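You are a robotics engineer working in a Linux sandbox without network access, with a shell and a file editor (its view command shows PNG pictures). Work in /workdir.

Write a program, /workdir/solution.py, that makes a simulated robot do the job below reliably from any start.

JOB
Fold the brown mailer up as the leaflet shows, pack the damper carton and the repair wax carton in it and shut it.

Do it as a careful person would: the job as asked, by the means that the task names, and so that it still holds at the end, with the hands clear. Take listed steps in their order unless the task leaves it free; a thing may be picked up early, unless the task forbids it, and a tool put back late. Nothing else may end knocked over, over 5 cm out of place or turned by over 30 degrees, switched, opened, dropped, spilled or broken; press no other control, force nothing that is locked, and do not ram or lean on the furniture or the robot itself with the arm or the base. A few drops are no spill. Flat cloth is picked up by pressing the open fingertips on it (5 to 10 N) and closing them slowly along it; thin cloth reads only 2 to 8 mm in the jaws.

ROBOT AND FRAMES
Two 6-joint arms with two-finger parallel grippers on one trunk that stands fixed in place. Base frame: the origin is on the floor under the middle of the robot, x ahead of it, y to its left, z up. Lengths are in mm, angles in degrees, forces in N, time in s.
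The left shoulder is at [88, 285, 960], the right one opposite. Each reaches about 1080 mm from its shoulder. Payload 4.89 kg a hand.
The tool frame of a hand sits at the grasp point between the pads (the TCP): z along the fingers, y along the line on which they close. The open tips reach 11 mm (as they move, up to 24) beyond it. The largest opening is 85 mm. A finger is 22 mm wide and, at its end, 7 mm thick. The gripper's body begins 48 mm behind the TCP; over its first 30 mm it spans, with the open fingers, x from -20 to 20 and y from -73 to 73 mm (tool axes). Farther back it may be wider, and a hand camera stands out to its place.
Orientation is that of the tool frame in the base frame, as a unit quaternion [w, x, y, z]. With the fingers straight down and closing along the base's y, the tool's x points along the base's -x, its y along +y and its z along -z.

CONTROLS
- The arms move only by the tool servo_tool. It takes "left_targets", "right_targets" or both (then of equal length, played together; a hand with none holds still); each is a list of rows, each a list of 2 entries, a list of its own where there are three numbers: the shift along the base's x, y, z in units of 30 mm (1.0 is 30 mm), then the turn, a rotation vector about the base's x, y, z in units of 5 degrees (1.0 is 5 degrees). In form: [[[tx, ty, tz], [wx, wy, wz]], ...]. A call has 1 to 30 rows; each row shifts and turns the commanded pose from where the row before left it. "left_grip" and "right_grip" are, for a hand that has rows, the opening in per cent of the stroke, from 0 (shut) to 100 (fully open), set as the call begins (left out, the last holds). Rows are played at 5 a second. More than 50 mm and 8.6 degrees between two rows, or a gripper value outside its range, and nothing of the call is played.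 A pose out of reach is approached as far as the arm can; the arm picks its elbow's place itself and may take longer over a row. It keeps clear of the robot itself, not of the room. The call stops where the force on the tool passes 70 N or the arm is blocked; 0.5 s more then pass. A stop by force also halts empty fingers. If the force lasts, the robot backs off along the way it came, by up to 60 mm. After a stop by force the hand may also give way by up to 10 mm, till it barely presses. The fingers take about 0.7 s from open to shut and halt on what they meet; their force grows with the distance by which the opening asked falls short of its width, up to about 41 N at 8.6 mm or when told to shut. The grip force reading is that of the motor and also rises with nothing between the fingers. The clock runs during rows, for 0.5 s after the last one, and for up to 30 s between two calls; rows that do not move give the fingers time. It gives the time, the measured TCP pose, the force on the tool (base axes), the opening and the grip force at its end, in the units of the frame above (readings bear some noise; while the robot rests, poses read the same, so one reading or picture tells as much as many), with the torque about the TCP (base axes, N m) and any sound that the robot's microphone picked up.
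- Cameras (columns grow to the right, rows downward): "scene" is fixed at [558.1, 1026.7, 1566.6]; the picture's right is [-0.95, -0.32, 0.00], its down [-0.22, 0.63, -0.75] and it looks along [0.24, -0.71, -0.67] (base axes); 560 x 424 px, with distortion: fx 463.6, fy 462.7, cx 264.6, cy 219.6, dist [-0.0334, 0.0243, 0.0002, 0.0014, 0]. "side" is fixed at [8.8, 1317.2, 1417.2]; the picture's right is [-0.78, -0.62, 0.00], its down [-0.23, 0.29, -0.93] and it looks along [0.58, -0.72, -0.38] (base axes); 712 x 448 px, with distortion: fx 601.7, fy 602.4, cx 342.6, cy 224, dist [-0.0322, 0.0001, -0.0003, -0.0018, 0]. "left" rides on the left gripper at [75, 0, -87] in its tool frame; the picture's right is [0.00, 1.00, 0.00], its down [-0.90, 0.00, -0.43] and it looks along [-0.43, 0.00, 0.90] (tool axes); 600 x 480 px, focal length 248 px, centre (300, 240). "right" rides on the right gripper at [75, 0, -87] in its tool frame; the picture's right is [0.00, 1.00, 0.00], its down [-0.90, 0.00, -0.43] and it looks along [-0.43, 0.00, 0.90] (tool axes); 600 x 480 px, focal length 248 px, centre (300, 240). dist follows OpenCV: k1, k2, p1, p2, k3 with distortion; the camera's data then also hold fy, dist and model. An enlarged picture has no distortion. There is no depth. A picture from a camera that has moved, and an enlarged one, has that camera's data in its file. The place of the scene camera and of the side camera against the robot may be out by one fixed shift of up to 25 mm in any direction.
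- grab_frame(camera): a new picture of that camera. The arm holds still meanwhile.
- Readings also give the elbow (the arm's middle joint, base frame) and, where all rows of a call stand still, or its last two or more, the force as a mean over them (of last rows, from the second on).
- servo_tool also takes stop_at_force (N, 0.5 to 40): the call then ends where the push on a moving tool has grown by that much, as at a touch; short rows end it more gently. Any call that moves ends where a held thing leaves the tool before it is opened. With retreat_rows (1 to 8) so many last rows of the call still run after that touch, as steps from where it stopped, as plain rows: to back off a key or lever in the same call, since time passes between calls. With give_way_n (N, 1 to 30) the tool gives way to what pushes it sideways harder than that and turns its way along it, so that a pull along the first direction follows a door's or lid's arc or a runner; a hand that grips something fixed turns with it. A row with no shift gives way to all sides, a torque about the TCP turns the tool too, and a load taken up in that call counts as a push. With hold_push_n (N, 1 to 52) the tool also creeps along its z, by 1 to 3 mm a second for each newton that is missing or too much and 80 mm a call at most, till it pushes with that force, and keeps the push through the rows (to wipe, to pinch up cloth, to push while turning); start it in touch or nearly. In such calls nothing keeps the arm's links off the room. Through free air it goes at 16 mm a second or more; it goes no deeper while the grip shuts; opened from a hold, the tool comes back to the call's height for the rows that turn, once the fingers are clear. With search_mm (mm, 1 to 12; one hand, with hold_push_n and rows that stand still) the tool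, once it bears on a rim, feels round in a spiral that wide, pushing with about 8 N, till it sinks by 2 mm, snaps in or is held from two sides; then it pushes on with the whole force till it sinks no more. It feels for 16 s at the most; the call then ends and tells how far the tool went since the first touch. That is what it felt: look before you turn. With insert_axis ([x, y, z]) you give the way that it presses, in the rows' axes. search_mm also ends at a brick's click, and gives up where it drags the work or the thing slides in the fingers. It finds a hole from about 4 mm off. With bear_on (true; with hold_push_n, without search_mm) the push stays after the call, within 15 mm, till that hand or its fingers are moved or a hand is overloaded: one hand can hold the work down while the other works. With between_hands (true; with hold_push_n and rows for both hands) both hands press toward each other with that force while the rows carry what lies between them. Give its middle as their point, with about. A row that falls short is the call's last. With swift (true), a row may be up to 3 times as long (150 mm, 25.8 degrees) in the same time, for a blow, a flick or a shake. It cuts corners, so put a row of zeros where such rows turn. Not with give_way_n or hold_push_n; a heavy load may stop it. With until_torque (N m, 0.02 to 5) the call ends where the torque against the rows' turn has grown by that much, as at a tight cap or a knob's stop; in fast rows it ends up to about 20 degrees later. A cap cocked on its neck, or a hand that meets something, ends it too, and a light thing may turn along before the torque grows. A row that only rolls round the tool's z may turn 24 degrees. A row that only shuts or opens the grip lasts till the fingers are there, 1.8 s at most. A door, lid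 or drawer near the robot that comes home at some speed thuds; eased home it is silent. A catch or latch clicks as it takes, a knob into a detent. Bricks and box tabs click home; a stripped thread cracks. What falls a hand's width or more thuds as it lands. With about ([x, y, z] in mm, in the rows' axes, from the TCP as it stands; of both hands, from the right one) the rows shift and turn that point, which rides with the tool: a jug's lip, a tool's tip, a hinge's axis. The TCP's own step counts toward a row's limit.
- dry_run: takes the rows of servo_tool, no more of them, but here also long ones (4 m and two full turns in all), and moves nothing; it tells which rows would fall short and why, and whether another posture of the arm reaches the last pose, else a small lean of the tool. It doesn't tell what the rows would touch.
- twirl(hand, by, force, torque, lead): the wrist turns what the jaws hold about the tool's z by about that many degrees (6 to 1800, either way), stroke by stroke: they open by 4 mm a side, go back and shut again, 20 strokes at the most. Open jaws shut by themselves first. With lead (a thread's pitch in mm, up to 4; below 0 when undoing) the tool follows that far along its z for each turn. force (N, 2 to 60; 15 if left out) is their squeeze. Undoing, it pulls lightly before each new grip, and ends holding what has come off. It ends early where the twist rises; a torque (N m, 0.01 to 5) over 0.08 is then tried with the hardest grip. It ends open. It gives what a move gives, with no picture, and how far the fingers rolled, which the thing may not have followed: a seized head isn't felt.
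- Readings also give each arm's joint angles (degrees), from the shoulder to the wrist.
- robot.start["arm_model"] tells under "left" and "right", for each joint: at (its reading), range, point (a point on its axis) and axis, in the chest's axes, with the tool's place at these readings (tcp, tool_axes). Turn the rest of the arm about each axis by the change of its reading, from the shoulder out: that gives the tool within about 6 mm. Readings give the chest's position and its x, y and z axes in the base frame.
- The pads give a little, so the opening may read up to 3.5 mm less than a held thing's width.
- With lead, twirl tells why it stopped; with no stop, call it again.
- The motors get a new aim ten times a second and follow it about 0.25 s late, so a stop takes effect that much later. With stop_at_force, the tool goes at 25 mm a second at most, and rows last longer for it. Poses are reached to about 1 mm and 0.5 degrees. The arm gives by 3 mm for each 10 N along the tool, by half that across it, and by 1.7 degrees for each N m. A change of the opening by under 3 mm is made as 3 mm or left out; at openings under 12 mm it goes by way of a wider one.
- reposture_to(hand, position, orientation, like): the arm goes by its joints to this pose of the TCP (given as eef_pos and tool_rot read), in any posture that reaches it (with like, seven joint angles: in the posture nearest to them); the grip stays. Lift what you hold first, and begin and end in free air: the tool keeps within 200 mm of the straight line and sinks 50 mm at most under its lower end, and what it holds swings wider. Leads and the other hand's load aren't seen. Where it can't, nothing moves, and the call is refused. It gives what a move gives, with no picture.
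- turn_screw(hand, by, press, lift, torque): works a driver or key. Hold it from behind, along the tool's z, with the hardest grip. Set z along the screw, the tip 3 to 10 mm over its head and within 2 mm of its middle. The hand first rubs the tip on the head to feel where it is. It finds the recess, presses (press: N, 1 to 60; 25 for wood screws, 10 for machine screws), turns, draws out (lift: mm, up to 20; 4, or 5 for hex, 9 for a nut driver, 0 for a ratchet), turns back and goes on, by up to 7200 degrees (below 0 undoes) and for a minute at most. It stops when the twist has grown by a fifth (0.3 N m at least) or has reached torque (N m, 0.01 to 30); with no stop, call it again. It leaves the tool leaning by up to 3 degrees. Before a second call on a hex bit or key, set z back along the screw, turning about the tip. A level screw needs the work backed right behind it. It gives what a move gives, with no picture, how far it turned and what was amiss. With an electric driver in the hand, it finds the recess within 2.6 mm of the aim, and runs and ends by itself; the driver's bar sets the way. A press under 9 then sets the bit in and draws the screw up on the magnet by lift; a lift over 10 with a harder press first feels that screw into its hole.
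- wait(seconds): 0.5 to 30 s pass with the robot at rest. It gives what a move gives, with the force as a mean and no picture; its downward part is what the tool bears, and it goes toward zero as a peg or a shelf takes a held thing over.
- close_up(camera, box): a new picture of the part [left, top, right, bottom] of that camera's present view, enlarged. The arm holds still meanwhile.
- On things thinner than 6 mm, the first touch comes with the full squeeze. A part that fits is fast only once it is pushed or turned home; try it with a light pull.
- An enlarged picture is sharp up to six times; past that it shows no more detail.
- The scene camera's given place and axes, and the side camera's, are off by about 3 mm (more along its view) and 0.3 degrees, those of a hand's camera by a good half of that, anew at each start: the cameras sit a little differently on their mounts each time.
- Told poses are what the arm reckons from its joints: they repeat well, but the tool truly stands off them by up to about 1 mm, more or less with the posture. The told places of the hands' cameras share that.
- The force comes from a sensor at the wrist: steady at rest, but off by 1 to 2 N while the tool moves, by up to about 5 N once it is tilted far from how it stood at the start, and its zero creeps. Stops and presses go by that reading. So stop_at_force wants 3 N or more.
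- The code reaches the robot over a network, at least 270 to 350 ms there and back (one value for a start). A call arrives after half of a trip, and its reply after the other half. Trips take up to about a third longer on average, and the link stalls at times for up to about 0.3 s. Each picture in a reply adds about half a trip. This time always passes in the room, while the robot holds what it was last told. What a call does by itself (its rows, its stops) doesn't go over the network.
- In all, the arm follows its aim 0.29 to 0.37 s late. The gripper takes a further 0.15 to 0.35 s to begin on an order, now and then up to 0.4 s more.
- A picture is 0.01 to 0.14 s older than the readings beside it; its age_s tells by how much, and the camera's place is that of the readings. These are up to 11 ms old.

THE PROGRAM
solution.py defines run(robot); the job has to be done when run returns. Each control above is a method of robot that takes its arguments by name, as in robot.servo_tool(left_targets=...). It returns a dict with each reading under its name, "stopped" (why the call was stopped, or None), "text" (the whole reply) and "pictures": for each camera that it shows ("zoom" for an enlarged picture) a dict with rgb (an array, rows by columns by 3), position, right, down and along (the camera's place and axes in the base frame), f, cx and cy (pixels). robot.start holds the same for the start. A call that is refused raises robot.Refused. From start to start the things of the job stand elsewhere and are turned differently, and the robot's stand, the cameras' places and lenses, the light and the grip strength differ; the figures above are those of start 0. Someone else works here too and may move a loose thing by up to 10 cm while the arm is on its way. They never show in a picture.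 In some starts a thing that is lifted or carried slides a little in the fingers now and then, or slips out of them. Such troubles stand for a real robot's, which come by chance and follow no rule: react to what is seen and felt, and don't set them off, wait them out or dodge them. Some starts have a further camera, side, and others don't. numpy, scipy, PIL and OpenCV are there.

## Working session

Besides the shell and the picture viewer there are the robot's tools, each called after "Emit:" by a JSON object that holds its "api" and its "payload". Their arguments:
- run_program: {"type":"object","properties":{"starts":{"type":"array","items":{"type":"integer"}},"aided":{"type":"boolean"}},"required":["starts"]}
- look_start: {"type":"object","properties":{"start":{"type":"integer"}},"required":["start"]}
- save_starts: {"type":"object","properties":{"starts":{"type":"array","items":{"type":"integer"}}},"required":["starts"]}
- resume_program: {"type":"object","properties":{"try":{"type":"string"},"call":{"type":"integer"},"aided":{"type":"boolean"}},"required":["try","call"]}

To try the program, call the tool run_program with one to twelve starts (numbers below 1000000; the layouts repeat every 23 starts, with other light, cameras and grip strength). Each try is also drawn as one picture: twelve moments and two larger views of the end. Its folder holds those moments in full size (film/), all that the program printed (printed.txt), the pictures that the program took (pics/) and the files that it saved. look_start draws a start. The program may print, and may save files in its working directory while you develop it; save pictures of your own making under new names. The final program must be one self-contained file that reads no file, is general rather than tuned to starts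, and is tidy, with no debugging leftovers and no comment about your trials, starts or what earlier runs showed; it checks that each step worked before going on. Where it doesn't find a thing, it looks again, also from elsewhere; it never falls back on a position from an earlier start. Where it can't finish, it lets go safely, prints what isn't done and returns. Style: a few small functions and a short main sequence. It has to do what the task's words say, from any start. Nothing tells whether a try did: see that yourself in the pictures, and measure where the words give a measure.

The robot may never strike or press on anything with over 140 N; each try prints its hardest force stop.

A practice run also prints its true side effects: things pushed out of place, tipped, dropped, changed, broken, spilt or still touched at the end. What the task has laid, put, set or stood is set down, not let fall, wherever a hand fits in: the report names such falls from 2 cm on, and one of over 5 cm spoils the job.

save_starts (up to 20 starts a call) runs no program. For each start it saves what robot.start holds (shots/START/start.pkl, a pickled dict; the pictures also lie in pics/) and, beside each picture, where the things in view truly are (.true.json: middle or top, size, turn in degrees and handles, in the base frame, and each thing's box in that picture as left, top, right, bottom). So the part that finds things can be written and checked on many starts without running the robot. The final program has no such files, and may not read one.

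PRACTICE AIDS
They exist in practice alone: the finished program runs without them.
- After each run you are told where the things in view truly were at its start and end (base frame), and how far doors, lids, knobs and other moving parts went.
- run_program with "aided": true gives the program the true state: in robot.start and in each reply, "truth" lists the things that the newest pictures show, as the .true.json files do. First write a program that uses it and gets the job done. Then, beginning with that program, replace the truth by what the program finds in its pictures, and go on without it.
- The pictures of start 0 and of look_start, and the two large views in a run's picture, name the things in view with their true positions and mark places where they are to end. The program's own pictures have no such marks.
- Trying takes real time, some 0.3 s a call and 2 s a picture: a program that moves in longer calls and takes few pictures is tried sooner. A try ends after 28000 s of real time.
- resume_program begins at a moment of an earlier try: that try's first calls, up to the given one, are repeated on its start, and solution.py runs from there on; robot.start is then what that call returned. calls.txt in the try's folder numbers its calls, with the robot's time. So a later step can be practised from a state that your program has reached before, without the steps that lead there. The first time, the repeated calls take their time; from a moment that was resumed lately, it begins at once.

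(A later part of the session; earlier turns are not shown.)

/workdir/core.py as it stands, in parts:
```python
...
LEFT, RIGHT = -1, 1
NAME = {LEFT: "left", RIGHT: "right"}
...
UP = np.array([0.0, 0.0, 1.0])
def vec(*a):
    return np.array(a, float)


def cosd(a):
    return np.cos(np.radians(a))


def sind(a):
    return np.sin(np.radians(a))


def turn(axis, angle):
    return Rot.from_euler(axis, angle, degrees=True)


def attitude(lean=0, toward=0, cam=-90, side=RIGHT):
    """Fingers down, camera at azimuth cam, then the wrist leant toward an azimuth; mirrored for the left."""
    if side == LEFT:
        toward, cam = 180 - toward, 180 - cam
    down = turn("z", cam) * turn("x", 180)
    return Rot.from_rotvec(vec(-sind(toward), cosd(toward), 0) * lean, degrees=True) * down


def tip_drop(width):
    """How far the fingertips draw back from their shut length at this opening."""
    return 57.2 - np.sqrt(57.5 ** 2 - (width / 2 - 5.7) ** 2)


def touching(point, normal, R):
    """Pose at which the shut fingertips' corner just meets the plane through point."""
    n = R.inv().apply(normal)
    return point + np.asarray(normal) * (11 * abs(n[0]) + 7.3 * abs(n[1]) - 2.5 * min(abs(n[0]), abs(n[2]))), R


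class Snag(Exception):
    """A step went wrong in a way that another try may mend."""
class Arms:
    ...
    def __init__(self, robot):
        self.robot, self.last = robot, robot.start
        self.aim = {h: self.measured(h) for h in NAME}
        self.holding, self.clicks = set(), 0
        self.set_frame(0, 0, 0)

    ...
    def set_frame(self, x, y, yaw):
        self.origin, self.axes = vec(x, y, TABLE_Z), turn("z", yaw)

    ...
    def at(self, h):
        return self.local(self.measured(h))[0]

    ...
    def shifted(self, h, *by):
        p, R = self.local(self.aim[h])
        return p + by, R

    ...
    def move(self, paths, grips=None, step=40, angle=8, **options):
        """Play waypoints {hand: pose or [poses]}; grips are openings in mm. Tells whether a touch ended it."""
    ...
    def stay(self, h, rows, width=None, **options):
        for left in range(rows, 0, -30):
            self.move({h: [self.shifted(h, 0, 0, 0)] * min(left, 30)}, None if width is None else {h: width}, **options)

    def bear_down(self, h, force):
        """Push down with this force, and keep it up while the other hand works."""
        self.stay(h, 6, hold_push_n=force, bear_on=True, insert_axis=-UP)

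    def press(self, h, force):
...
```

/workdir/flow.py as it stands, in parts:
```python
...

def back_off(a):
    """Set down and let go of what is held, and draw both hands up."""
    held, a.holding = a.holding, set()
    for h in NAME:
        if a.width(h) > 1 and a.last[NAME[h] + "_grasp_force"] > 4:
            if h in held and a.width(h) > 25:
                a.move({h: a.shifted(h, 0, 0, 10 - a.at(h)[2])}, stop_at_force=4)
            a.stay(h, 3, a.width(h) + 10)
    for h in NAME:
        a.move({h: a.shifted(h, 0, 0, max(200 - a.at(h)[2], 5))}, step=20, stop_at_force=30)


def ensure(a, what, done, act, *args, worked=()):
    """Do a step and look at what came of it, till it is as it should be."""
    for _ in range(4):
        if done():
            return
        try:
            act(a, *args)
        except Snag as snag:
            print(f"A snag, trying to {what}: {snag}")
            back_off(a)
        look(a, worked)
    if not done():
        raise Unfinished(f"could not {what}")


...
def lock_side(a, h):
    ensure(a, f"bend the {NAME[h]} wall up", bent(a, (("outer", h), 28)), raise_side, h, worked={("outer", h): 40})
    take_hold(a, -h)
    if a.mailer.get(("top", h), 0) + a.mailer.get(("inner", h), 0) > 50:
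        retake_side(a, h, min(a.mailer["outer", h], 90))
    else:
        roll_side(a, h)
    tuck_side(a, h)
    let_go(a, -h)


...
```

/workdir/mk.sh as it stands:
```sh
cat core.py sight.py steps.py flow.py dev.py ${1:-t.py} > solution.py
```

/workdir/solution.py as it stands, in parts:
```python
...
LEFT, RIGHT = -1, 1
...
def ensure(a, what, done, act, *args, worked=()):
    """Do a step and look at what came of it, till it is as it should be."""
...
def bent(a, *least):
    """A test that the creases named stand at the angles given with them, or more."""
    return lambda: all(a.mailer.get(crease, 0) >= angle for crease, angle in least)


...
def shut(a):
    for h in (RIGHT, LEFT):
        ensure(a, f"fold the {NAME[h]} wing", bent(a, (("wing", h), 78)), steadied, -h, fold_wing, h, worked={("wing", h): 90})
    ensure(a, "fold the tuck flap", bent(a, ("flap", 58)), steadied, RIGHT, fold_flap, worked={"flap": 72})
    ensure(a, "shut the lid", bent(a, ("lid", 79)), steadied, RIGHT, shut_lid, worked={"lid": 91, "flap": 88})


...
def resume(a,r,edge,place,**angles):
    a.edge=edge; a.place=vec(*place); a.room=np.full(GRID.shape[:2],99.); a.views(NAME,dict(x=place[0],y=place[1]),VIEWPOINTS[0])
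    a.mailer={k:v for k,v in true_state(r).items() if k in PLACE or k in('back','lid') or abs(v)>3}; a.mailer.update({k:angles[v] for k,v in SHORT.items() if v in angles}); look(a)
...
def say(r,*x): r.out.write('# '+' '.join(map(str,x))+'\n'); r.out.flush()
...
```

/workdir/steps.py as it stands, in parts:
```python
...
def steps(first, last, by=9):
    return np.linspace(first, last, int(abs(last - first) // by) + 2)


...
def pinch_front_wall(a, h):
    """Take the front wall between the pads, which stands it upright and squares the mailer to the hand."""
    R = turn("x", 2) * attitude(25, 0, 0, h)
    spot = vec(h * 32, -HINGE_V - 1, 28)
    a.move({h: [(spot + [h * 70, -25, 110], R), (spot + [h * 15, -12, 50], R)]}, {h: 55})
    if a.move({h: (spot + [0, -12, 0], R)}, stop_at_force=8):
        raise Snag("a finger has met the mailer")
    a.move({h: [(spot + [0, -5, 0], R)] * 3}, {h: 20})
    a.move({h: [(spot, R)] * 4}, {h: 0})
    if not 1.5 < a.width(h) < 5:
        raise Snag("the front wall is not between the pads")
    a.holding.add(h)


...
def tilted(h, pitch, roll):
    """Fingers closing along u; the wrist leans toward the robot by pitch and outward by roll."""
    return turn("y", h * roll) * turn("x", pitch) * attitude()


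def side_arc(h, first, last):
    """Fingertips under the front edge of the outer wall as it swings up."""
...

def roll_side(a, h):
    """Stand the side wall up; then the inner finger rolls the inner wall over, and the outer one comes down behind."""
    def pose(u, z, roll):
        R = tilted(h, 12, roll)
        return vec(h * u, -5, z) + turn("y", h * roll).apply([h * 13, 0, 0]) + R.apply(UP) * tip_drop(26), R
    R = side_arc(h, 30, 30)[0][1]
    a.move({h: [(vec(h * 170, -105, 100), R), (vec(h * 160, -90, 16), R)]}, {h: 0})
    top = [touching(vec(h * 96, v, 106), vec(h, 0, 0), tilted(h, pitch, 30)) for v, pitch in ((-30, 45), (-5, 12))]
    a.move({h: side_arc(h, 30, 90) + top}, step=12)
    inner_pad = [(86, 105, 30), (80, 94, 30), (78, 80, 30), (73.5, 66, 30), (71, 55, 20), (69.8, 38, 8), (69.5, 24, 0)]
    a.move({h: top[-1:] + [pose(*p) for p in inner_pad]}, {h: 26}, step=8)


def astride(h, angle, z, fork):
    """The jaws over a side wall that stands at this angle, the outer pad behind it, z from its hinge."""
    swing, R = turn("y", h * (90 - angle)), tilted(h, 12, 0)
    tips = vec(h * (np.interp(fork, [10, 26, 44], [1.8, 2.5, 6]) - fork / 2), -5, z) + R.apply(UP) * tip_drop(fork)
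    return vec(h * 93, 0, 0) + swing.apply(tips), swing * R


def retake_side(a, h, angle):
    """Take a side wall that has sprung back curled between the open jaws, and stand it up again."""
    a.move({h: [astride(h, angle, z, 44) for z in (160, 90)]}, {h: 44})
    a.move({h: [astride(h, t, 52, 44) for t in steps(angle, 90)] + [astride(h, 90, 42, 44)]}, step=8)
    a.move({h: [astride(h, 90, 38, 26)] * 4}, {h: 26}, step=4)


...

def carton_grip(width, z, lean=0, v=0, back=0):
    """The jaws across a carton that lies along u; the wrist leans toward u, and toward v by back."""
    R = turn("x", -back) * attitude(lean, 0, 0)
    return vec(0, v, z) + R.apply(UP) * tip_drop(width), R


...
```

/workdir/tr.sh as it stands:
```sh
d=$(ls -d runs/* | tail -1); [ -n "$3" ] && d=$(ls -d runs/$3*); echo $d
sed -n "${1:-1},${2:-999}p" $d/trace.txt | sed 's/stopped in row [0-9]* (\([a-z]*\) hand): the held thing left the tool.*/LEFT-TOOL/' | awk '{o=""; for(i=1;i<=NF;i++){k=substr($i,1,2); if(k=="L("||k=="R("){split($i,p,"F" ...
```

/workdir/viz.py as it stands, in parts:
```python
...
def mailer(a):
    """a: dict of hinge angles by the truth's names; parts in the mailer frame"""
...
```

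```bash
cd /workdir; python3 - <<'E'
import re
s=open('steps.py').read()
i=s.index('def roll_side'); j=s.index('def carton_grip')
new='''def astride(h, u, z, roll, fork=26):
    """The jaws over a side wall, with the outer fingertip at u, z and the wrist rolled outward."""
    R = tilted(h, 12, roll)
    return vec(h * u, -5, z) - turn("y", h * roll).apply([h * fork / 2, 0, 0]) + R.apply(UP) * tip_drop(fork), R


def stand_side(a, h):
    """Stand the straight side wall up, and push its upper half over with the inner finger."""
    R = side_arc(h, 30, 30)[0][1]
    a.move({h: [(vec(h * 170, -105, 100), R), (vec(h * 160, -90, 16), R)]}, {h: 0})
    top = [touching(vec(h * 96, v, 106), vec(h, 0, 0), tilted(h, pitch, 30)) for v, pitch in ((-30, 45), (-5, 12))]
    a.move({h: side_arc(h, 30, 90) + top}, step=12)
    a.move({h: top[-1:] + [astride(h, u, z, 30) for u, z in ((108.5, 92), (102.5, 81), (100.5, 67), (96, 53))]}, {h: 26}, step=8)


def stand_curled_side(a, h, angle):
    """Stand a side wall up again that has sprung back with its upper half bent over."""
    def pose(t, r, gap=3):
        return astride(h, 93 + r * cosd(t) + gap * sind(t), r * sind(t) - gap * cosd(t), np.interp(t, [40, 90], [62, 30]))
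    p, R = pose(angle, 85, 12)
    a.move({h: [(p + [h * 30, 0, 90], R), (p, R)]}, {h: 26})
    a.move({h: [pose(angle, 62, 9)] + [pose(t, 54) for t in steps(angle, 90)]}, step=8)


def tuck_side(a, h):
    """Roll the inner wall down between the jaws and pinch it, low down, up to the outer one."""
    a.move({h: [astride(h, 95.4, 46, 20), astride(h, 95.5, 34, 8), astride(h, 95.5, 24, 0)]}, step=8)
    for _ in range(4):
        a.move({h: [astride(h, 95.5, z, 0, 30) for z in (24, 24, 13)]}, {h: 30}, step=4)
        for width, fork in ((22, 22), (15, 15), (0, 11)):
            a.move({h: [astride(h, 95.3, 13, 0, fork)] * 6}, {h: width}, step=4)
        if a.width(h) > 12:
            a.move({h: [astride(h, 95.3, 13, roll, 16) for roll in (10, 10, 10, 0)]}, angle=2.5)
        if a.width(h) < 12:
            return
    raise Snag("the inner wall doesn't come up to the outer one")


def press_side(a, h):
    """Press on the side wall's top, so that the tabs go into their slots."""
    a.stay(h, 3, 30)
    a.move({h: a.shifted(h, 0, 0, 71)})
    R = attitude(10, -90)
    a.move({h: [(vec(h * 88, 0, 80), R)] * 5}, {h: 0})
    a.move({h: [(vec(h * 88, 0, 62), R)] * 2}, step=3)
    a.move({h: [a.shifted(h, 0, 0, 20), a.shifted(h, h * 40, -30, 80)]})


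'''
s=s[:i]+new+s[j:]
s=s.replace('''        raise Snag("the front wall is not between the pads")
    a.holding.add(h)''','''        raise Snag("the front wall is not between the pads")
    a.holding.add(h)
    a.anchor = h''')
open('steps.py','w').write(s)
c=open('core.py').read()
c=c.replace("self.holding, self.clicks = set(), 0","self.holding, self.anchor, self.clicks = set(), LEFT, 0")
c=c.replace('''        """Push down with this force, and keep it up while the other hand works."""
''','''        """Push down with this force, and keep it up while the other hand works."""
        self.anchor = h
''')
open('core.py','w').write(c)
f=open('flow.py').read()
i=f.index('def back_off'); j=f.index('def ensure')
f=f[:i]+'''def back_off(a):
    """Set down and let go of what is held, and draw the hands up; the one that keeps the mailer down goes last."""
    held, a.holding = a.holding, set()
    for h in (-a.anchor, a.anchor):
        if a.width(h) > 1 and a.last[NAME[h] + "_grasp_force"] > 4:
            if h in held and a.width(h) > 25:
                a.move({h: a.shifted(h, 0, 0, 10 - a.at(h)[2])}, stop_at_force=4)
            a.stay(h, 3, max(a.width(h) + 10, 35))
        a.move({h: a.shifted(h, 0, 0, max(200 - a.at(h)[2], 5))}, step=20, stop_at_force=30)


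'''+f[j:]
f=f.replace('''        retake_side(a, h, min(a.mailer["outer", h], 90))
    else:
        roll_side(a, h)
    tuck_side(a, h)
''','''        stand_curled_side(a, h, min(a.mailer["outer", h], 90))
    else:
        stand_side(a, h)
    tuck_side(a, h)
    press_side(a, h)
''')
open('flow.py','w').write(f)
E
cat > t.py <<'E'
def gf(a,h,tag): say(a.robot,tag,'w',a.width(h),'gf',a.last[NAME[h]+'_grasp_force'])
def main(a,r):
    a.set_frame(664,210,-90); h=LEFT; a.holding={-h}; Z=23
    for width, fork in ((18, 18), (13, 13), (0, 11)):
        a.move({h: [astride(h, 95.3, Z, 0, fork)] * 6}, {h: width}, step=4); gf(a,h,width)
    for roll in (3,6,10,10,0):
        a.move({h:[astride(h,95.3,Z,roll,16)]*2},angle=2.5); gf(a,h,'roll%d'%roll)
E
sh mk.sh; python3 -c "
from solution import *
for h in (1,-1):
  for (u,z,r),(U,Z) in zip([(86,105,30),(80,94,30),(78,80,30),(73.5,66,30),(71,55,20),(69.8,38,8),(69.5,24,0)],[(108.5,92),(102.5,81),(100.5,67),(96,53),(95.4,46),(95.5,34),(95.5,24)]):
    R=tilted(h,12,r); print(np.round(vec(h*u,-5,z)+turn('y',h*r).apply([h*13,0,0])+R.apply(UP)*tip_drop(26)-astride(h,U,Z,r)[0],1),end=' ')
"
```

```text
[0. 0. 0.] [0. 0. 0.] [0. 0. 0.] [0. 0. 0.] [0.  0.  0.1] [0.  0.  0.4] [0. 0. 0.] [-0.  0.  0.] [-0.  0.  0.] [-0.  0.  0.] [-0.  0.  0.] [-0.   0.   0.1] [-0.   0.   0.4] [0. 0. 0.] 
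```

Emit:
{"api": "resume_program", "payload": {"try": "046_start1", "call": 149, "aided": true}}

```text
start 1: the program ran to its end; ended at 411 s after 10 calls; force stops 0; side effects: sm mailer front is still touched; sm mailer left side is still touched; sm mailer left inner is still touched; picture: runs/050_start1/film.png
truly, at the start (base frame, mm): brown mailer middle [758.0, 210.0, 741.0], turned -114.0 degrees; damper carton middle [665.0, -166.0, 761.0], turned -60.0 degrees; brown mailer inside top [762.0, 208.0, 743.0], turned -114.0 degrees; repair wax carton middle [734.0, -126.0, 760.0], turned -60.0 degrees; spares board middle [693.0, -150.0, 746.0], turned -60.0 degrees; brown mailer left front ear middle [726.0, 350.0, 741.0], turned to -0.0 degrees (shut 90.0, open 0.0); brown mailer front wall middle [678.0, 246.0, 741.0], turned to 0.0 degrees (shut 90.0, open 0.0); brown mailer left outer wall middle [809.0, 324.0, 741.0], turned to -0.0 degrees (shut 90.0, open 0.0); brown mailer left wall top middle [824.0, 356.0, 741.0], turned to 0.0 degrees (shut 90.0, open 0.0); brown mailer left inner wall middle [838.0, 387.0, 741.0], turned to 0.0 degrees (shut 90.0, open 0.0); brown mailer right inner wall middle [679.0, 33.0, 741.0], turned to 0.0 degrees (shut 90.0, open 0.0); brown mailer right wall top middle [693.0, 64.0, 741.0], turned to 0.0 degrees (shut 90.0, open 0.0); brown mailer right back ear middle [791.0, 70.0, 741.0], turned to 0.0 degrees (shut 90.0, open 0.0); brown mailer right outer wall middle [707.0, 96.0, 741.0], turned to -0.0 degrees (shut 90.0, open 0.0); brown mailer left back ear middle [884.0, 280.0, 741.0], turned to 0.0 degrees (shut 90.0, open 0.0); brown mailer right front ear middle [632.0,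 140.0, 741.0], turned to -0.0 degrees (shut 90.0, open 0.0)
truly, at the end (base frame, mm): brown mailer middle [665.0, 208.0, 742.0], turned -90.0 degrees; damper carton middle [665.0, -166.0, 761.0], turned -60.0 degrees; brown mailer inside top [669.0, 208.0, 743.0], turned -90.0 degrees; repair wax carton middle [734.0, -126.0, 760.0], turned -60.0 degrees; brown mailer left inner wall middle [665.0, 295.0, 775.0], turned to 101.3 degrees (shut 90.0, open 0.0); brown mailer left outer wall middle [665.0, 301.0, 773.0], turned to 90.4 degrees (shut 90.0, open 0.0); brown mailer left wall top middle [665.0, 298.0, 805.0], turned to 79.0 degrees (shut 90.0, open 0.0); brown mailer left front ear middle [633.0, 298.0, 773.0], turned to 90.0 degrees (shut 90.0, open 0.0); brown mailer front wall middle [607.0, 209.0, 773.0], turned to 87.7 degrees (shut 90.0, open 0.0); brown mailer left back ear middle [698.0, 298.0, 773.0], turned to 90.0 degrees (shut 90.0, open 0.0); brown mailer right front ear middle [631.0, 115.0, 774.0], turned to 81.3 degrees (shut 90.0, open 0.0); brown mailer right back ear middle [698.0, 116.0, 774.0], turned to 84.0 degrees (shut 90.0, open 0.0); brown mailer left lid wing middle [738.0, 313.0, 858.0], turned to 0.1 degrees (shut 90.0, open 0.0); brown mailer right outer wall middle [664.0, 83.0, 743.0], turned to 0.6 degrees (shut 90.0, open 0.0); brown mailer back wall middle [723.0, 208.0, 774.0], turned to 86.9 degrees (shut 90.0, open 0.0); brown mailer right wall top middle [664.0, 48.0, 744.0], turned to 1.1 degrees (shut 90.0, open 0.0)
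truly, parts that move: brown mailer left front ear turns from 90 (shut) to 0 (open) degrees: -0 at the start, -0 to 90 on the way, 90 at the end; brown mailer front wall turns from 90 (shut) to 0 (open) degrees: 0 at the start, 0 to 87.9 on the way, 87.7 at the end; brown mailer left outer wall turns from 90 (shut) to 0 (open) degrees: -0 at the start, -0 to 90.4 on the way, 90.4 at the end; brown mailer left wall top turns from 90 (shut) to 0 (open) degrees: 0 at the start, 0 to 98.9 on the way, 79 at the end; brown mailer left inner wall turns from 90 (shut) to 0 (open) degrees: 0 at the start, 0 to 107.3 on the way, 101.3 at the end; brown mailer right inner wall turns from 90 (shut) to 0 (open) degrees: 0 at the start, 0 to 0 on the way, 0 at the end; brown mailer right wall top turns from 90 (shut) to 0 (open) degrees: 0 at the start, 0 to 1.1 on the way, 1.1 at the end; brown mailer right back ear turns from 90 (shut) to 0 (open) degrees: 0 at the start, 0 to 84 on the way, 84 at the end
```

```bash
cd /workdir; d=$(ls -d runs/* | tail -1); cat $d/trace.txt $d/printed.txt | cut -c1-200
```

```text
1 run liw=60 lwt=99 low=90 lfe=90 fw=88 lbe=90 rfe=81 rbe=84 bw=87 row=1 l=-10
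2 run 
3 main L(-84,-5,25)w23F6,0,7 R(31,-57,28)w3F-4,-2,-2 dam:376,1,21 y30 t0 rep:336,70,20 y30 t0 liw=66 lwt=95 low=89 lfe=89 lbe=89 M=0,1,2y0t0
# 18 w 22.9 gf 12.8
4 main L(-85,-5,25)w22F9,-2,8 R(31,-57,28)w3F-5,-2,-2 liw=73 lwt=90 M=0,1,1y0t0
# 13 w 21.6 gf 19.9
5 main L(-87,-5,25)w20F9,0,8 R(30,-57,28)w3F-6,-1,-1 liw=78 lwt=87 M=-1,1,1y0t0
# 0 w 20.5 gf 21.7
6 main L(-87,-5,26)w17F1,0,8 R(31,-57,29)w3F-3,-2,-2 liw=91 lwt=78 rwt=1 M=0,1,2y0t0
# roll3 w 17.2 gf 14.6
7 main L(-88,-5,26)w13F0,-2,7 liw=104 lwt=71 low=90 lfe=90 lbe=90 M=1,1,2y0t0
# roll6 w 13.2 gf 23.9
8 main L(-88,-5,26)w14F3,0,3 R(32,-56,31)w3F-2,-1,2 liw=107 lwt=68 M=1,1,3y0t1
# roll10 w 13.6 gf 24.0
9 main L(-88,-5,26)w14F3,1,3 R(32,-57,31)w3F-3,-1,2 
# roll10 w 13.6 gf 23.6
10 main L(-88,-5,25)w10F-4,-3,7 R(33,-57,29)w3F3,-2,-1 liw=101 lwt=79 M=2,1,2y0t0
# roll0 w 9.7 gf 16.5
```

```bash
cd /workdir; sed -i 's/for roll in (10, 10, 10, 0)\]}, angle=2.5)/for roll in (7, 7, 7, 0)]}, angle=2.5)/' steps.py
cat > t.py <<'E'
def main(a,r):
    resume(a,r,579.3,(664,210,-90),fw=88,bw=87,l=-11,lfe=82,lbe=82,rfe=82,rbe=84,low=37,lwt=2,liw=98)
    for h in (LEFT, RIGHT):
        a.clicks, shut = 0, bent(a, (("outer", h), 83), (("inner", h), 70))
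        ensure(a, f"lock the {NAME[h]} wall", lambda: a.clicks >= 2 and shut(), lock_side, h,
               worked={("outer", h): 90, ("top", h): 81, ("inner", h): 98})
E
sh mk.sh; grep -n "7, 7, 7" solution.py
```

```text
589:            a.move({h: [astride(h, 95.3, 13, roll, 16) for roll in (7, 7, 7, 0)]}, angle=2.5)
```

Emit:
{"api": "resume_program", "payload": {"try": "046_start1", "call": 160, "aided": true}}

```text
start 1: the program ran to its end; ended at 581 s after 72 calls; force stops 0; side effects: none; picture: runs/051_start1/film.png
truly, at the start (base frame, mm): brown mailer middle [758.0, 210.0, 741.0], turned -114.0 degrees; damper carton middle [665.0, -166.0, 761.0], turned -60.0 degrees; brown mailer inside top [762.0, 208.0, 743.0], turned -114.0 degrees; repair wax carton middle [734.0, -126.0, 760.0], turned -60.0 degrees; spares board middle [693.0, -150.0, 746.0], turned -60.0 degrees; brown mailer left front ear middle [726.0, 350.0, 741.0], turned to -0.0 degrees (shut 90.0, open 0.0); brown mailer front wall middle [678.0, 246.0, 741.0], turned to 0.0 degrees (shut 90.0, open 0.0); brown mailer left outer wall middle [809.0, 324.0, 741.0], turned to -0.0 degrees (shut 90.0, open 0.0); brown mailer left wall top middle [824.0, 356.0, 741.0], turned to 0.0 degrees (shut 90.0, open 0.0); brown mailer left inner wall middle [838.0, 387.0, 741.0], turned to 0.0 degrees (shut 90.0, open 0.0); brown mailer right inner wall middle [679.0, 33.0, 741.0], turned to 0.0 degrees (shut 90.0, open 0.0); brown mailer right wall top middle [693.0, 64.0, 741.0], turned to 0.0 degrees (shut 90.0, open 0.0); brown mailer right back ear middle [791.0, 70.0, 741.0], turned to 0.0 degrees (shut 90.0, open 0.0); brown mailer right outer wall middle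 [707.0, 96.0, 741.0], turned to -0.0 degrees (shut 90.0, open 0.0); brown mailer left back ear middle [884.0, 280.0, 741.0], turned to 0.0 degrees (shut 90.0, open 0.0); brown mailer right front ear middle [632.0, 140.0, 741.0], turned to -0.0 degrees (shut 90.0, open 0.0)
truly, at the end (base frame, mm): brown mailer middle [663.0, 208.0, 741.0], turned -90.0 degrees; damper carton middle [665.0, -166.0, 761.0], turned -60.0 degrees; brown mailer inside top [667.0, 208.0, 743.0], turned -90.0 degrees; repair wax carton middle [734.0, -126.0, 760.0], turned -60.0 degrees; brown mailer right lid wing middle [732.0, 103.0, 859.0], turned to 0.0 degrees (shut 90.0, open 0.0); brown mailer left lid wing middle [731.0, 313.0, 859.0], turned to 0.1 degrees (shut 90.0, open 0.0); brown mailer tuck flap middle [749.0, 208.0, 939.0], turned to 0.4 degrees (shut 90.0, open 0.0); brown mailer right wall top middle [663.0, 118.0, 805.0], turned to 80.3 degrees (shut 90.0, open 0.0); brown mailer left wall top middle [663.0, 298.0, 805.0], turned to 80.7 degrees (shut 90.0, open 0.0); brown mailer lid middle [732.0, 208.0, 858.0], turned to -10.9 degrees (shut 90.0, open 0.0); brown mailer right outer wall middle [663.0, 114.0, 773.0], turned to 89.6 degrees (shut 90.0, open 0.0); brown mailer right inner wall middle [663.0, 121.0, 775.0], turned to 98.9 degrees (shut 90.0, open 0.0); brown mailer left outer wall middle [663.0, 301.0, 773.0], turned to 89.6 degrees (shut 90.0, open 0.0); brown mailer right front ear middle [631.0, 118.0, 772.0], turned to 89.5 degrees (shut 90.0, open 0.0); brown mailer left inner wall middle [663.0, 294.0, 775.0], turned to 98.6 degrees (shut 90.0, open 0.0); brown mailer left front ear middle [631.0, 298.0, 772.0], turned to 89.5 degrees (shut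 90.0, open 0.0)
truly, parts that move: brown mailer left front ear turns from 90 (shut) to 0 (open) degrees: -0 at the start, -0 to 89.6 on the way, 89.5 at the end; brown mailer front wall turns from 90 (shut) to 0 (open) degrees: 0 at the start, 0 to 88.9 on the way, 88.9 at the end; brown mailer left outer wall turns from 90 (shut) to 0 (open) degrees: -0 at the start, -0 to 90 on the way, 89.6 at the end; brown mailer left wall top turns from 90 (shut) to 0 (open) degrees: 0 at the start, 0 to 87.9 on the way, 80.7 at the end; brown mailer left inner wall turns from 90 (shut) to 0 (open) degrees: 0 at the start, 0 to 110.3 on the way, 98.6 at the end; brown mailer right inner wall turns from 90 (shut) to 0 (open) degrees: 0 at the start, 0 to 107.9 on the way, 98.9 at the end; brown mailer right wall top turns from 90 (shut) to 0 (open) degrees: 0 at the start, 0 to 99.5 on the way, 80.3 at the end; brown mailer right back ear turns from 90 (shut) to 0 (open) degrees: 0 at the start, 0 to 90 on the way, 89.5 at the end
```

```bash
cd /workdir; ./tr.sh 8 90 | cut -c1-170; cat $(ls -d runs/* | tail -1)/printed.txt
```

```text
runs/051_start1
8 look
# 8 look err 0.4,-1.3,0.0 q0.77 l-11 lfe82 lbe80 low37 lwt54(-52) liw46(+52) rfe81 rbe84
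9 pinch_front_ R(46,-69,79)w55F1,-2,-2 fw=88 bw=87 M=-1,1,1y1t0
10 pinch_front_ R(31,-69,29)w55F1,-2,-1
11 pinch_front_ R(32,-62,29)w20F1,-2,-2
12 pinch_front_ R(32,-57,29)w3F1,-3,-2 low=38 lbe=81 bw=86 M=0,1,2y-0t0
13 carry R(32,-57,29)w3F1,-3,-2 M=0,1,2y0t0
14 stand_curled L(-163,-5,53)w26F1,1,-2 R(32,-57,29)w3F1,-2,-2
15 stand_curled L(-86,-5,61)w26 R(32,-57,29)w3F2,-3,-2 lwt=59 lfe=89 low=88 lbe=89 M=1,1,2y0t0
16 tuck_side L(-83,-5,25)w26 R(32,-57,29)w3F1,-3,-1 liw=72 lwt=87 low=89 M=0,1,2y0t0
17 tuck_side L(-81,-5,13)w30 R(32,-57,29)w3F1,-2,-2 lwt=88
18 tuck_side L(-85,-5,14)w20 R(32,-57,29)w3F1,-2,-2 liw=89 lwt=80
19 tuck_side L(-88,-5,14)w17F3,-1,0 R(31,-57,29)w3F-2,-1,-2 liw=98 lwt=74 M=-1,1,2y0t0
20 tuck_side L(-90,-5,14)w10 R(32,-57,29)w3F1,-1,-2 liw=110 lwt=70 lfe=90 low=90 lbe=90 M=0,1,2y0t0
21 press_side L(-90,-5,13)w30 R(32,-57,29)w3F1,-2,-2 liw=102 lwt=77
22 press_side L(-90,-5,85)w30 R(32,-57,29)w3F0,-2,-2
23 press_side L(-88,-1,81) R(32,-57,29)w3F0,-2,-2
24 press_side L(-88,0,69)F0,-3,14 liw=99 lwt=81 bw=88 !heard: click, click
25 press_side L(-129,-30,143) R(31,-57,29)w3F0,-2,-2
26 let_go R(32,-57,29)w40F0,-2,-2 M=0,1,1y0t0
27 let_go R(142,-67,138)w40F0,-2,-2
28 look L(-196,-17,287) R(195,-15,287)w40F0,-4,-3
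29 look
30 look
# 30 look err -2.0,-1.1,-0.3 q0.70 fw88 bw88 l-11 lfe90(-8) lbe90(-8) low90(+4) lwt81 liw99 rfe81 rbe84
31 pinch_front_ L(-48,-69,78)w55 R(197,-14,287)w40F0,-3,-3 M=2,1,1y0t0
32 pinch_front_ L(-32,-70,28)w55 R(197,-14,287)w40F0,-4,-3
33 pinch_front_ L(-32,-63,28)w20 R(197,-14,287)w40F0,-4,-3
34 pinch_front_ L(-32,-58,29)w3 R(197,-14,287)w40F0,-3,-3 M=3,-1,2y0t0
35 carry L(-32,-58,28)w3 R(195,-15,287)w40F0,-4,-3
36 lift_side R(150,-84,13)F1,-3,-2
37 lift_side L(-41,-58,43)w3F1,1,-2 R(150,-84,13)F1,-3,-2 M=-1,-1,25y0t14
38 lift_side R(149,-45,13)F1,-4,-2
39 lift_side L(-33,-57,29)w3F1,2,1 R(149,-45,12)F1,-4,-5 row=31 M=1,0,3y1t1
40 lift_side R(144,-44,21)F0,-3,-2 rfe=84 row=46 M=2,0,2y0t0
41 lift_side R(146,-45,14)F1,-3,-2 row=43
42 lift_side R(170,-104,101)F1,-3,-2
43 let_go L(-32,-58,29)w40 R(169,-104,101)F1,-3,-2 M=2,0,1y0t0
44 let_go L(-142,-69,139)w40 R(169,-104,101)F1,-3,-2
45 look L(-195,-17,287)w40 R(195,-15,288)F0,-4,-3
46 look
47 look
# 47 look err -2.4,-1.2,-0.0 q0.83 fw88 bw88 l-11 lfe90(-8) lbe90(-8) low90(+4) lwt81 liw99 rfe84 rbe84 row43
48 pinch_front_ L(-47,-70,79)w55 R(195,-14,288)F1,-4,-3 M=2,1,1y0t0
49 pinch_front_ L(-33,-70,28)w55 R(195,-14,288)F0,-4,-3
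50 pinch_front_ L(-32,-63,28)w20 R(195,-14,288)F0,-4,-3
51 pinch_front_ L(-33,-58,29)w3 R(195,-14,288)F0,-4,-3 row=42 M=2,-1,2y0t0
52 carry L(-32,-58,29)w3 R(195,-15,288)F0,-4,-3 M=3,-1,2y0t0
53 stand_side R(160,-89,17)F1,-4,-2
54 stand_side R(103,-4,107)F1,-4,-2 rfe=89 rwt=3 rbe=89 row=88 riw=3 M=2,0,2y0t0
55 stand_side R(85,-4,63)w28F3,-3,4 rfe=90 rwt=75 rbe=90 row=90 riw=11 M=2,-1,2y0t0
56 tuck_side R(83,-4,39)w28F2,-1,1 rwt=100 riw=43 !LEFT-TOOL
57 tuck_side R(83,-4,26)w27 rwt=99 riw=56 !LEFT-TOOL
58 tuck_side R(83,-4,26)w27F2,0,3
59 tuck_side R(81,-5,15)w31F3,0,4 riw=58
60 tuck_side R(84,-5,14)w26F2,-1,3 rfe=89 rwt=94 rbe=89 row=89 riw=68
61 tuck_side R(87,-5,15)w20F2,0,5 rwt=80 riw=89 M=2,-1,1y0t0
62 tuck_side L(-34,-58,29)w3F-2,1,-1 R(91,-5,15)w9F6,-1,6 rfe=90 rwt=72 rbe=90 row=90 riw=108 M=1,-1,2y0t0
63 press_side R(90,-5,13)w30 rwt=80 riw=100 M=2,-1,2y0t0
64 press_side R(90,-5,84)w30 riw=99
65 press_side R(88,0,81) !heard: click, click
66 press_side R(87,0,68)F-1,0,9
67 press_side R(128,-30,142) bw=89
68 let_go L(-33,-58,28)w40 fw=89 M=2,-1,1y0t0
69 let_go L(-142,-68,138)w40
70 look L(-195,-16,287)w40F1,1,-1 R(195,-15,287)F0,-4,-3
71 look
72 look
# 72 look err -2.4,-0.5,0.1 q0.83 fw89 bw89 l-11 lfe90(-8) lbe90(-8) low90(+4) lwt81 liw99 rfe90(-8) rbe90(-6) row90 rwt80(+13) riw99
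```

```bash
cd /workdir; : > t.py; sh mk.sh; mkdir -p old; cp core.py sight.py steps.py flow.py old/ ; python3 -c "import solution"
```

```text
(no output)
```

Emit:
{"api": "run_program", "payload": {"starts": [0,2,12,16], "aided": true}}

```text
start 0: the program ran to its end; ended at 777 s after 315 calls; force stops 0; side effects: none; picture: runs/052_start0/film.png
truly, at the start (base frame, mm): brown mailer middle [696.0, 297.0, 741.0], turned -98.0 degrees; damper carton middle [871.0, -158.0, 761.0], turned 136.0 degrees; brown mailer inside top [700.0, 296.0, 743.0], turned -98.0 degrees; repair wax carton middle [816.0, -216.0, 760.0], turned 136.0 degrees; brown mailer front wall middle [610.0, 310.0, 741.0], turned to 0.0 degrees (shut 90.0, open 0.0); brown mailer left front ear middle [627.0, 423.0, 741.0], turned to -0.0 degrees (shut 90.0, open 0.0); brown mailer right front ear middle [594.0, 196.0, 741.0], turned to -0.0 degrees (shut 90.0, open 0.0); brown mailer left outer wall middle [714.0, 421.0, 741.0], turned to -0.0 degrees (shut 90.0, open 0.0); brown mailer left wall top middle [720.0, 455.0, 741.0], turned to 0.0 degrees (shut 90.0, open 0.0); brown mailer left inner wall middle [724.0, 489.0, 741.0], turned to 0.0 degrees (shut 90.0, open 0.0); brown mailer right outer wall middle [678.0, 173.0, 741.0], turned to -0.0 degrees (shut 90.0, open 0.0); brown mailer back wall middle [784.0, 284.0, 741.0], turned to -0.0 degrees (shut 90.0, open 0.0); brown mailer right wall top middle [673.0, 139.0, 741.0], turned to 0.0 degrees (shut 90.0, open 0.0); brown mailer left back ear middle [799.0, 398.0, 741.0], turned to 0.0 degrees (shut 90.0, open 0.0); brown mailer right inner wall middle [668.0, 105.0, 741.0], turned to 0.0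 degrees (shut 90.0, open 0.0); brown mailer right back ear middle [766.0, 171.0, 741.0], turned to 0.0 degrees (shut 90.0, open 0.0)
truly, at the end (base frame, mm): brown mailer middle [669.0, 180.0, 741.0], turned -89.0 degrees; damper carton middle [699.0, 176.0, 752.0], turned -89.0 degrees; brown mailer inside top [673.0, 180.0, 743.0], turned -89.0 degrees; repair wax carton middle [651.0, 179.0, 751.0], turned 90.0 degrees; brown mailer left wall top middle [668.0, 270.0, 805.0], turned to 81.0 degrees (shut 90.0, open 0.0); brown mailer right wall top middle [670.0, 90.0, 805.0], turned to 81.8 degrees (shut 90.0, open 0.0); brown mailer left lid wing middle [669.0, 262.0, 779.0], turned to 91.0 degrees (shut 90.0, open 0.0); brown mailer left outer wall middle [668.0, 274.0, 773.0], turned to 89.6 degrees (shut 90.0, open 0.0); brown mailer right lid wing middle [671.0, 98.0, 779.0], turned to 90.8 degrees (shut 90.0, open 0.0); brown mailer right outer wall middle [670.0, 87.0, 773.0], turned to 89.6 degrees (shut 90.0, open 0.0); brown mailer left inner wall middle [668.0, 266.0, 775.0], turned to 98.3 degrees (shut 90.0, open 0.0); brown mailer left front ear middle [636.0, 270.0, 772.0], turned to 89.5 degrees (shut 90.0, open 0.0); brown mailer right front ear middle [638.0, 90.0, 772.0], turned to 89.5 degrees (shut 90.0, open 0.0); brown mailer right inner wall middle [670.0, 94.0, 774.0], turned to 97.5 degrees (shut 90.0, open 0.0); brown mailer left back ear middle [699.0, 270.0, 771.0], turned to 89.5 degrees (shut 90.0, open 0.0); brown mailer right back ear middle [701.0, 90.0, 771.0], turned to 89.5 degrees (shut 90.0, open 0.0)
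truly, parts that move: brown mailer front wall turns from 90 (shut) to 0 (open) degrees: 0 at the start, -11.1 to 151.1 on the way, 89.3 at the end; brown mailer left front ear turns from 90 (shut) to 0 (open) degrees: -0 at the start, -43.6 to 116.8 on the way, 89.5 at the end; brown mailer right front ear turns from 90 (shut) to 0 (open) degrees: -0 at the start, -43.6 to 116.7 on the way, 89.5 at the end; brown mailer left outer wall turns from 90 (shut) to 0 (open) degrees: -0 at the start, -0 to 90.2 on the way, 89.6 at the end; brown mailer left wall top turns from 90 (shut) to 0 (open) degrees: 0 at the start, 0 to 99 on the way, 81 at the end; brown mailer left inner wall turns from 90 (shut) to 0 (open) degrees: 0 at the start, 0 to 109.8 on the way, 98.3 at the end; brown mailer right outer wall turns from 90 (shut) to 0 (open) degrees: -0 at the start, -0 to 90.4 on the way, 89.6 at the end; brown mailer back wall turns from 90 (shut) to 0 (open) degrees: -0 at the start, -0.6 to 161.3 on the way, 91.1 at the end

start 2: the program ran to its end; ended at 764 s after 317 calls; force stops 0; side effects: none; picture: runs/052_start2/film.png
truly, at the start (base frame, mm): brown mailer middle [752.0, 47.0, 741.0], turned -77.0 degrees; damper carton middle [800.0, -305.0, 761.0], turned 87.0 degrees; brown mailer inside top [756.0, 48.0, 743.0], turned -77.0 degrees; repair wax carton middle [720.0, -300.0, 760.0], turned 87.0 degrees; brown mailer left front ear middle [641.0, 139.0, 741.0], turned to -0.0 degrees (shut 90.0, open 0.0); brown mailer left wall top middle [715.0, 202.0, 741.0], turned to 0.0 degrees (shut 90.0, open 0.0); brown mailer left inner wall middle [708.0, 236.0, 741.0], turned to 0.0 degrees (shut 90.0, open 0.0); brown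 mailer left outer wall middle [723.0, 168.0, 741.0], turned to -0.0 degrees (shut 90.0, open 0.0); brown mailer front wall middle [667.0, 26.0, 741.0], turned to 0.0 degrees (shut 90.0, open 0.0); brown mailer left back ear middle [810.0, 178.0, 741.0], turned to 0.0 degrees (shut 90.0, open 0.0); spares board middle [768.0, -303.0, 746.0], turned 87.0 degrees; brown mailer back wall middle [838.0, 67.0, 741.0], turned to -0.0 degrees (shut 90.0, open 0.0); brown mailer left lid wing middle [898.0, 189.0, 741.0], turned to 0.0 degrees (shut 90.0, open 0.0); brown mailer right front ear middle [694.0, -85.0, 741.0], turned to -0.0 degrees (shut 90.0, open 0.0); brown mailer right outer wall middle [781.0, -75.0, 741.0], turned to -0.0 degrees (shut 90.0, open 0.0); brown mailer right inner wall middle [797.0, -142.0, 741.0], turned to 0.0 degrees (shut 90.0, open 0.0)
truly, at the end (base frame, mm): brown mailer middle [717.0, 181.0, 741.0], turned -88.0 degrees; damper carton middle [748.0, 179.0, 752.0], turned 92.0 degrees; brown mailer inside top [721.0, 181.0, 743.0], turned -88.0 degrees; repair wax carton middle [700.0, 177.0, 751.0], turned 92.0 degrees; brown mailer right wall top middle [719.0, 91.0, 805.0], turned to 80.9 degrees (shut 90.0, open 0.0); brown mailer left wall top middle [715.0, 271.0, 805.0], turned to 81.3 degrees (shut 90.0, open 0.0); brown mailer right lid wing middle [720.0, 100.0, 779.0], turned to 92.4 degrees (shut 90.0, open 0.0); brown mailer left lid wing middle [716.0, 263.0, 779.0], turned to 90.9 degrees (shut 90.0, open 0.0); brown mailer right outer wall middle [719.0, 88.0, 773.0], turned to 89.6 degrees (shut 90.0, open 0.0); brown mailer left outer wall middle [714.0, 275.0, 773.0], turned to 89.6 degrees (shut 90.0, open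 0.0); brown mailer right front ear middle [688.0, 90.0, 772.0], turned to 89.5 degrees (shut 90.0, open 0.0); brown mailer right inner wall middle [719.0, 95.0, 775.0], turned to 98.4 degrees (shut 90.0, open 0.0); brown mailer left inner wall middle [715.0, 268.0, 775.0], turned to 97.9 degrees (shut 90.0, open 0.0); brown mailer left front ear middle [683.0, 270.0, 772.0], turned to 89.5 degrees (shut 90.0, open 0.0); brown mailer left back ear middle [745.0, 272.0, 771.0], turned to 89.5 degrees (shut 90.0, open 0.0); brown mailer right back ear middle [750.0, 92.0, 771.0], turned to 89.5 degrees (shut 90.0, open 0.0)
truly, parts that move: brown mailer left front ear turns from 90 (shut) to 0 (open) degrees: -0 at the start, -35.3 to 116.9 on the way, 89.5 at the end; brown mailer left wall top turns from 90 (shut) to 0 (open) degrees: 0 at the start, 0 to 99 on the way, 81.3 at the end; brown mailer left inner wall turns from 90 (shut) to 0 (open) degrees: 0 at the start, 0 to 108.1 on the way, 97.9 at the end; brown mailer left outer wall turns from 90 (shut) to 0 (open) degrees: -0 at the start, -0 to 90.1 on the way, 89.6 at the end; brown mailer front wall turns from 90 (shut) to 0 (open) degrees: 0 at the start, -9.4 to 149 on the way, 89.3 at the end; brown mailer left back ear turns from 90 (shut) to 0 (open) degrees: 0 at the start, -77.1 to 112.7 on the way, 89.5 at the end; brown mailer back wall turns from 90 (shut) to 0 (open) degrees: -0 at the start, -0.6 to 161.4 on the way, 91.1 at the end; brown mailer left lid wing turns from 90 (shut) to 0 (open) degrees: 0 at the start, 0 to 157.6 on the way, 90.9 at the end

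start 12: the program ran to its end; ended at 809 s after 323 calls; force stops 0; side effects: none; picture: runs/052_start12/film.png
truly, at the start (base frame, mm): brown mailer middle [732.0, 288.0, 741.0], turned -94.0 degrees; damper carton middle [756.0, -120.0, 761.0], turned -32.0 degrees; brown mailer inside top [736.0, 288.0, 743.0], turned -94.0 degrees; repair wax carton middle [798.0, -52.0, 760.0], turned -32.0 degrees; brown mailer left front ear middle [654.0, 409.0, 741.0], turned to -0.0 degrees (shut 90.0, open 0.0); brown mailer front wall middle [644.0, 295.0, 741.0], turned to -0.0 degrees (shut 90.0, open 0.0); brown mailer left outer wall middle [741.0, 413.0, 741.0], turned to -0.0 degrees (shut 90.0, open 0.0); brown mailer left wall top middle [744.0, 447.0, 741.0], turned to 0.0 degrees (shut 90.0, open 0.0); brown mailer left inner wall middle [746.0, 482.0, 741.0], turned to 0.0 degrees (shut 90.0, open 0.0); brown mailer right front ear middle [637.0, 180.0, 741.0], turned to -0.0 degrees (shut 90.0, open 0.0); brown mailer left back ear middle [827.0, 396.0, 741.0], turned to 0.0 degrees (shut 90.0, open 0.0); brown mailer back wall middle [820.0, 281.0, 741.0], turned to -0.0 degrees (shut 90.0, open 0.0); brown mailer right outer wall middle [722.0, 163.0, 741.0], turned to -0.0 degrees (shut 90.0, open 0.0); spares board middle [773.0, -93.0, 746.0], turned -32.0 degrees; brown mailer right wall top middle [720.0, 129.0, 741.0], turned to 0.0 degrees (shut 90.0, open 0.0); brown mailer left lid wing middle [914.0, 380.0, 741.0], turned to 0.0 degrees (shut 90.0, open 0.0)
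truly, at the end (base frame, mm): brown mailer middle [713.0, 190.0, 741.0], turned -88.0 degrees; damper carton middle [744.0, 189.0, 752.0], turned -88.0 degrees; brown mailer inside top [717.0, 190.0, 743.0], turned -88.0 degrees; repair wax carton middle [696.0, 187.0, 751.0], turned -88.0 degrees; brown mailer right wall top middle [716.0, 100.0, 805.0], turned to 80.9 degrees (shut 90.0, open 0.0); brown mailer left wall top middle [711.0, 280.0, 805.0], turned to 84.5 degrees (shut 90.0, open 0.0); brown mailer right lid wing middle [717.0, 110.0, 779.0], turned to 93.4 degrees (shut 90.0, open 0.0); brown mailer right outer wall middle [716.0, 97.0, 773.0], turned to 89.6 degrees (shut 90.0, open 0.0); brown mailer left lid wing middle [712.0, 271.0, 779.0], turned to 92.0 degrees (shut 90.0, open 0.0); brown mailer left outer wall middle [710.0, 284.0, 773.0], turned to 89.6 degrees (shut 90.0, open 0.0); brown mailer right front ear middle [684.0, 99.0, 772.0], turned to 89.5 degrees (shut 90.0, open 0.0); brown mailer right inner wall middle [716.0, 104.0, 775.0], turned to 98.3 degrees (shut 90.0, open 0.0); brown mailer left inner wall middle [711.0, 276.0, 774.0], turned to 94.8 degrees (shut 90.0, open 0.0); brown mailer left front ear middle [679.0, 279.0, 772.0], turned to 89.5 degrees (shut 90.0, open 0.0); brown mailer left back ear middle [741.0, 281.0, 771.0], turned to 89.5 degrees (shut 90.0, open 0.0); brown mailer right back ear middle [747.0, 101.0, 771.0], turned to 89.5 degrees (shut 90.0, open 0.0)
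truly, parts that move: brown mailer left front ear turns from 90 (shut) to 0 (open) degrees: -0 at the start, -34.9 to 115.7 on the way, 89.5 at the end; brown mailer front wall turns from 90 (shut) to 0 (open) degrees: -0 at the start, -10.1 to 148.9 on the way, 89.2 at the end; brown mailer left outer wall turns from 90 (shut) to 0 (open) degrees: -0 at the start, -0 to 90.2 on the way, 89.6 at the end; brown mailer left wall top turns from 90 (shut) to 0 (open) degrees: 0 at the start, 0 to 98.9 on the way, 84.5 at the end; brown mailer left inner wall turns from 90 (shut) to 0 (open) degrees: 0 at the start, 0 to 109.5 on the way, 94.8 at the end; brown mailer right front ear turns from 90 (shut) to 0 (open) degrees: -0 at the start, -34.9 to 118.1 on the way, 89.5 at the end; brown mailer left back ear turns from 90 (shut) to 0 (open) degrees: 0 at the start, -74.7 to 112 on the way, 89.5 at the end; brown mailer back wall turns from 90 (shut) to 0 (open) degrees: -0 at the start, -0.6 to 161.1 on the way, 91.2 at the end

start 16: the program ran to its end; ended at 796 s after 322 calls; force stops 0; side effects: none; picture: runs/052_start16/film.png
truly, at the start (base frame, mm): brown mailer middle [749.0, 210.0, 741.0], turned -93.0 degrees; damper carton middle [713.0, -159.0, 761.0], turned -51.0 degrees; brown mailer inside top [753.0, 210.0, 743.0], turned -93.0 degrees; repair wax carton middle [775.0, -108.0, 760.0], turned -51.0 degrees; brown mailer left front ear middle [669.0, 330.0, 741.0], turned to -0.0 degrees (shut 90.0, open 0.0); brown mailer front wall middle [662.0, 215.0, 741.0], turned to 0.0 degrees (shut 90.0, open 0.0); spares board middle [738.0, -139.0, 746.0], turned -51.0 degrees; brown mailer left outer wall middle [757.0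, 335.0, 741.0], turned to -0.0 degrees (shut 90.0, open 0.0); brown mailer left wall top middle [759.0, 369.0, 741.0], turned to 0.0 degrees (shut 90.0, open 0.0); brown mailer left inner wall middle [761.0, 404.0, 741.0], turned to 0.0 degrees (shut 90.0, open 0.0); brown mailer right front ear middle [656.0, 100.0, 741.0], turned to -0.0 degrees (shut 90.0, open 0.0); brown mailer right inner wall middle [738.0, 16.0, 741.0], turned to 0.0 degrees (shut 90.0, open 0.0); brown mailer left back ear middle [842.0, 320.0, 741.0], turned to 0.0 degrees (shut 90.0, open 0.0); brown mailer right outer wall middle [742.0, 85.0, 741.0], turned to -0.0 degrees (shut 90.0, open 0.0); brown mailer back wall middle [837.0, 205.0, 741.0], turned to -0.0 degrees (shut 90.0, open 0.0); brown mailer right wall top middle [740.0, 50.0, 741.0], turned to 0.0 degrees (shut 90.0, open 0.0)
truly, at the end (base frame, mm): brown mailer middle [667.0, 190.0, 741.0], turned -89.0 degrees; damper carton middle [697.0, 186.0, 752.0], turned -89.0 degrees; brown mailer inside top [671.0, 190.0, 743.0], turned -89.0 degrees; repair wax carton middle [649.0, 186.0, 751.0], turned -89.0 degrees; brown mailer right wall top middle [668.0, 100.0, 805.0], turned to 80.7 degrees (shut 90.0, open 0.0); brown mailer left wall top middle [665.0, 281.0, 805.0], turned to 81.5 degrees (shut 90.0, open 0.0); brown mailer left lid wing middle [666.0, 272.0, 779.0], turned to 90.8 degrees (shut 90.0, open 0.0); brown mailer right lid wing middle [669.0, 109.0, 779.0], turned to 91.7 degrees (shut 90.0, open 0.0); brown mailer right outer wall middle [668.0, 97.0, 773.0], turned to 89.6 degrees (shut 90.0, open 0.0); brown mailer left outer wall middle [665.0, 284.0, 773.0], turned to 89.6 degrees (shut 90.0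, open 0.0); brown mailer right front ear middle [636.0, 100.0, 772.0], turned to 89.5 degrees (shut 90.0, open 0.0); brown mailer right inner wall middle [668.0, 104.0, 775.0], turned to 98.5 degrees (shut 90.0, open 0.0); brown mailer left inner wall middle [665.0, 277.0, 775.0], turned to 97.8 degrees (shut 90.0, open 0.0); brown mailer left front ear middle [633.0, 280.0, 772.0], turned to 89.5 degrees (shut 90.0, open 0.0); brown mailer left back ear middle [696.0, 281.0, 771.0], turned to 89.5 degrees (shut 90.0, open 0.0); brown mailer right back ear middle [699.0, 101.0, 771.0], turned to 89.5 degrees (shut 90.0, open 0.0)
truly, parts that move: brown mailer left front ear turns from 90 (shut) to 0 (open) degrees: -0 at the start, -39.2 to 115 on the way, 89.5 at the end; brown mailer front wall turns from 90 (shut) to 0 (open) degrees: 0 at the start, -12.2 to 149.9 on the way, 89.3 at the end; brown mailer left outer wall turns from 90 (shut) to 0 (open) degrees: -0 at the start, -0 to 90.3 on the way, 89.6 at the end; brown mailer left wall top turns from 90 (shut) to 0 (open) degrees: 0 at the start, 0 to 98.9 on the way, 81.5 at the end; brown mailer left inner wall turns from 90 (shut) to 0 (open) degrees: 0 at the start, 0 to 99.7 on the way, 97.8 at the end; brown mailer right front ear turns from 90 (shut) to 0 (open) degrees: -0 at the start, -39.2 to 117.6 on the way, 89.5 at the end; brown mailer right inner wall turns from 90 (shut) to 0 (open) degrees: 0 at the start, 0 to 109.7 on the way, 98.5 at the end; brown mailer left back ear turns from 90 (shut) to 0 (open) degrees: 0 at the start, -74.6 to 112.9 on the way, 89.5 at the end
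```

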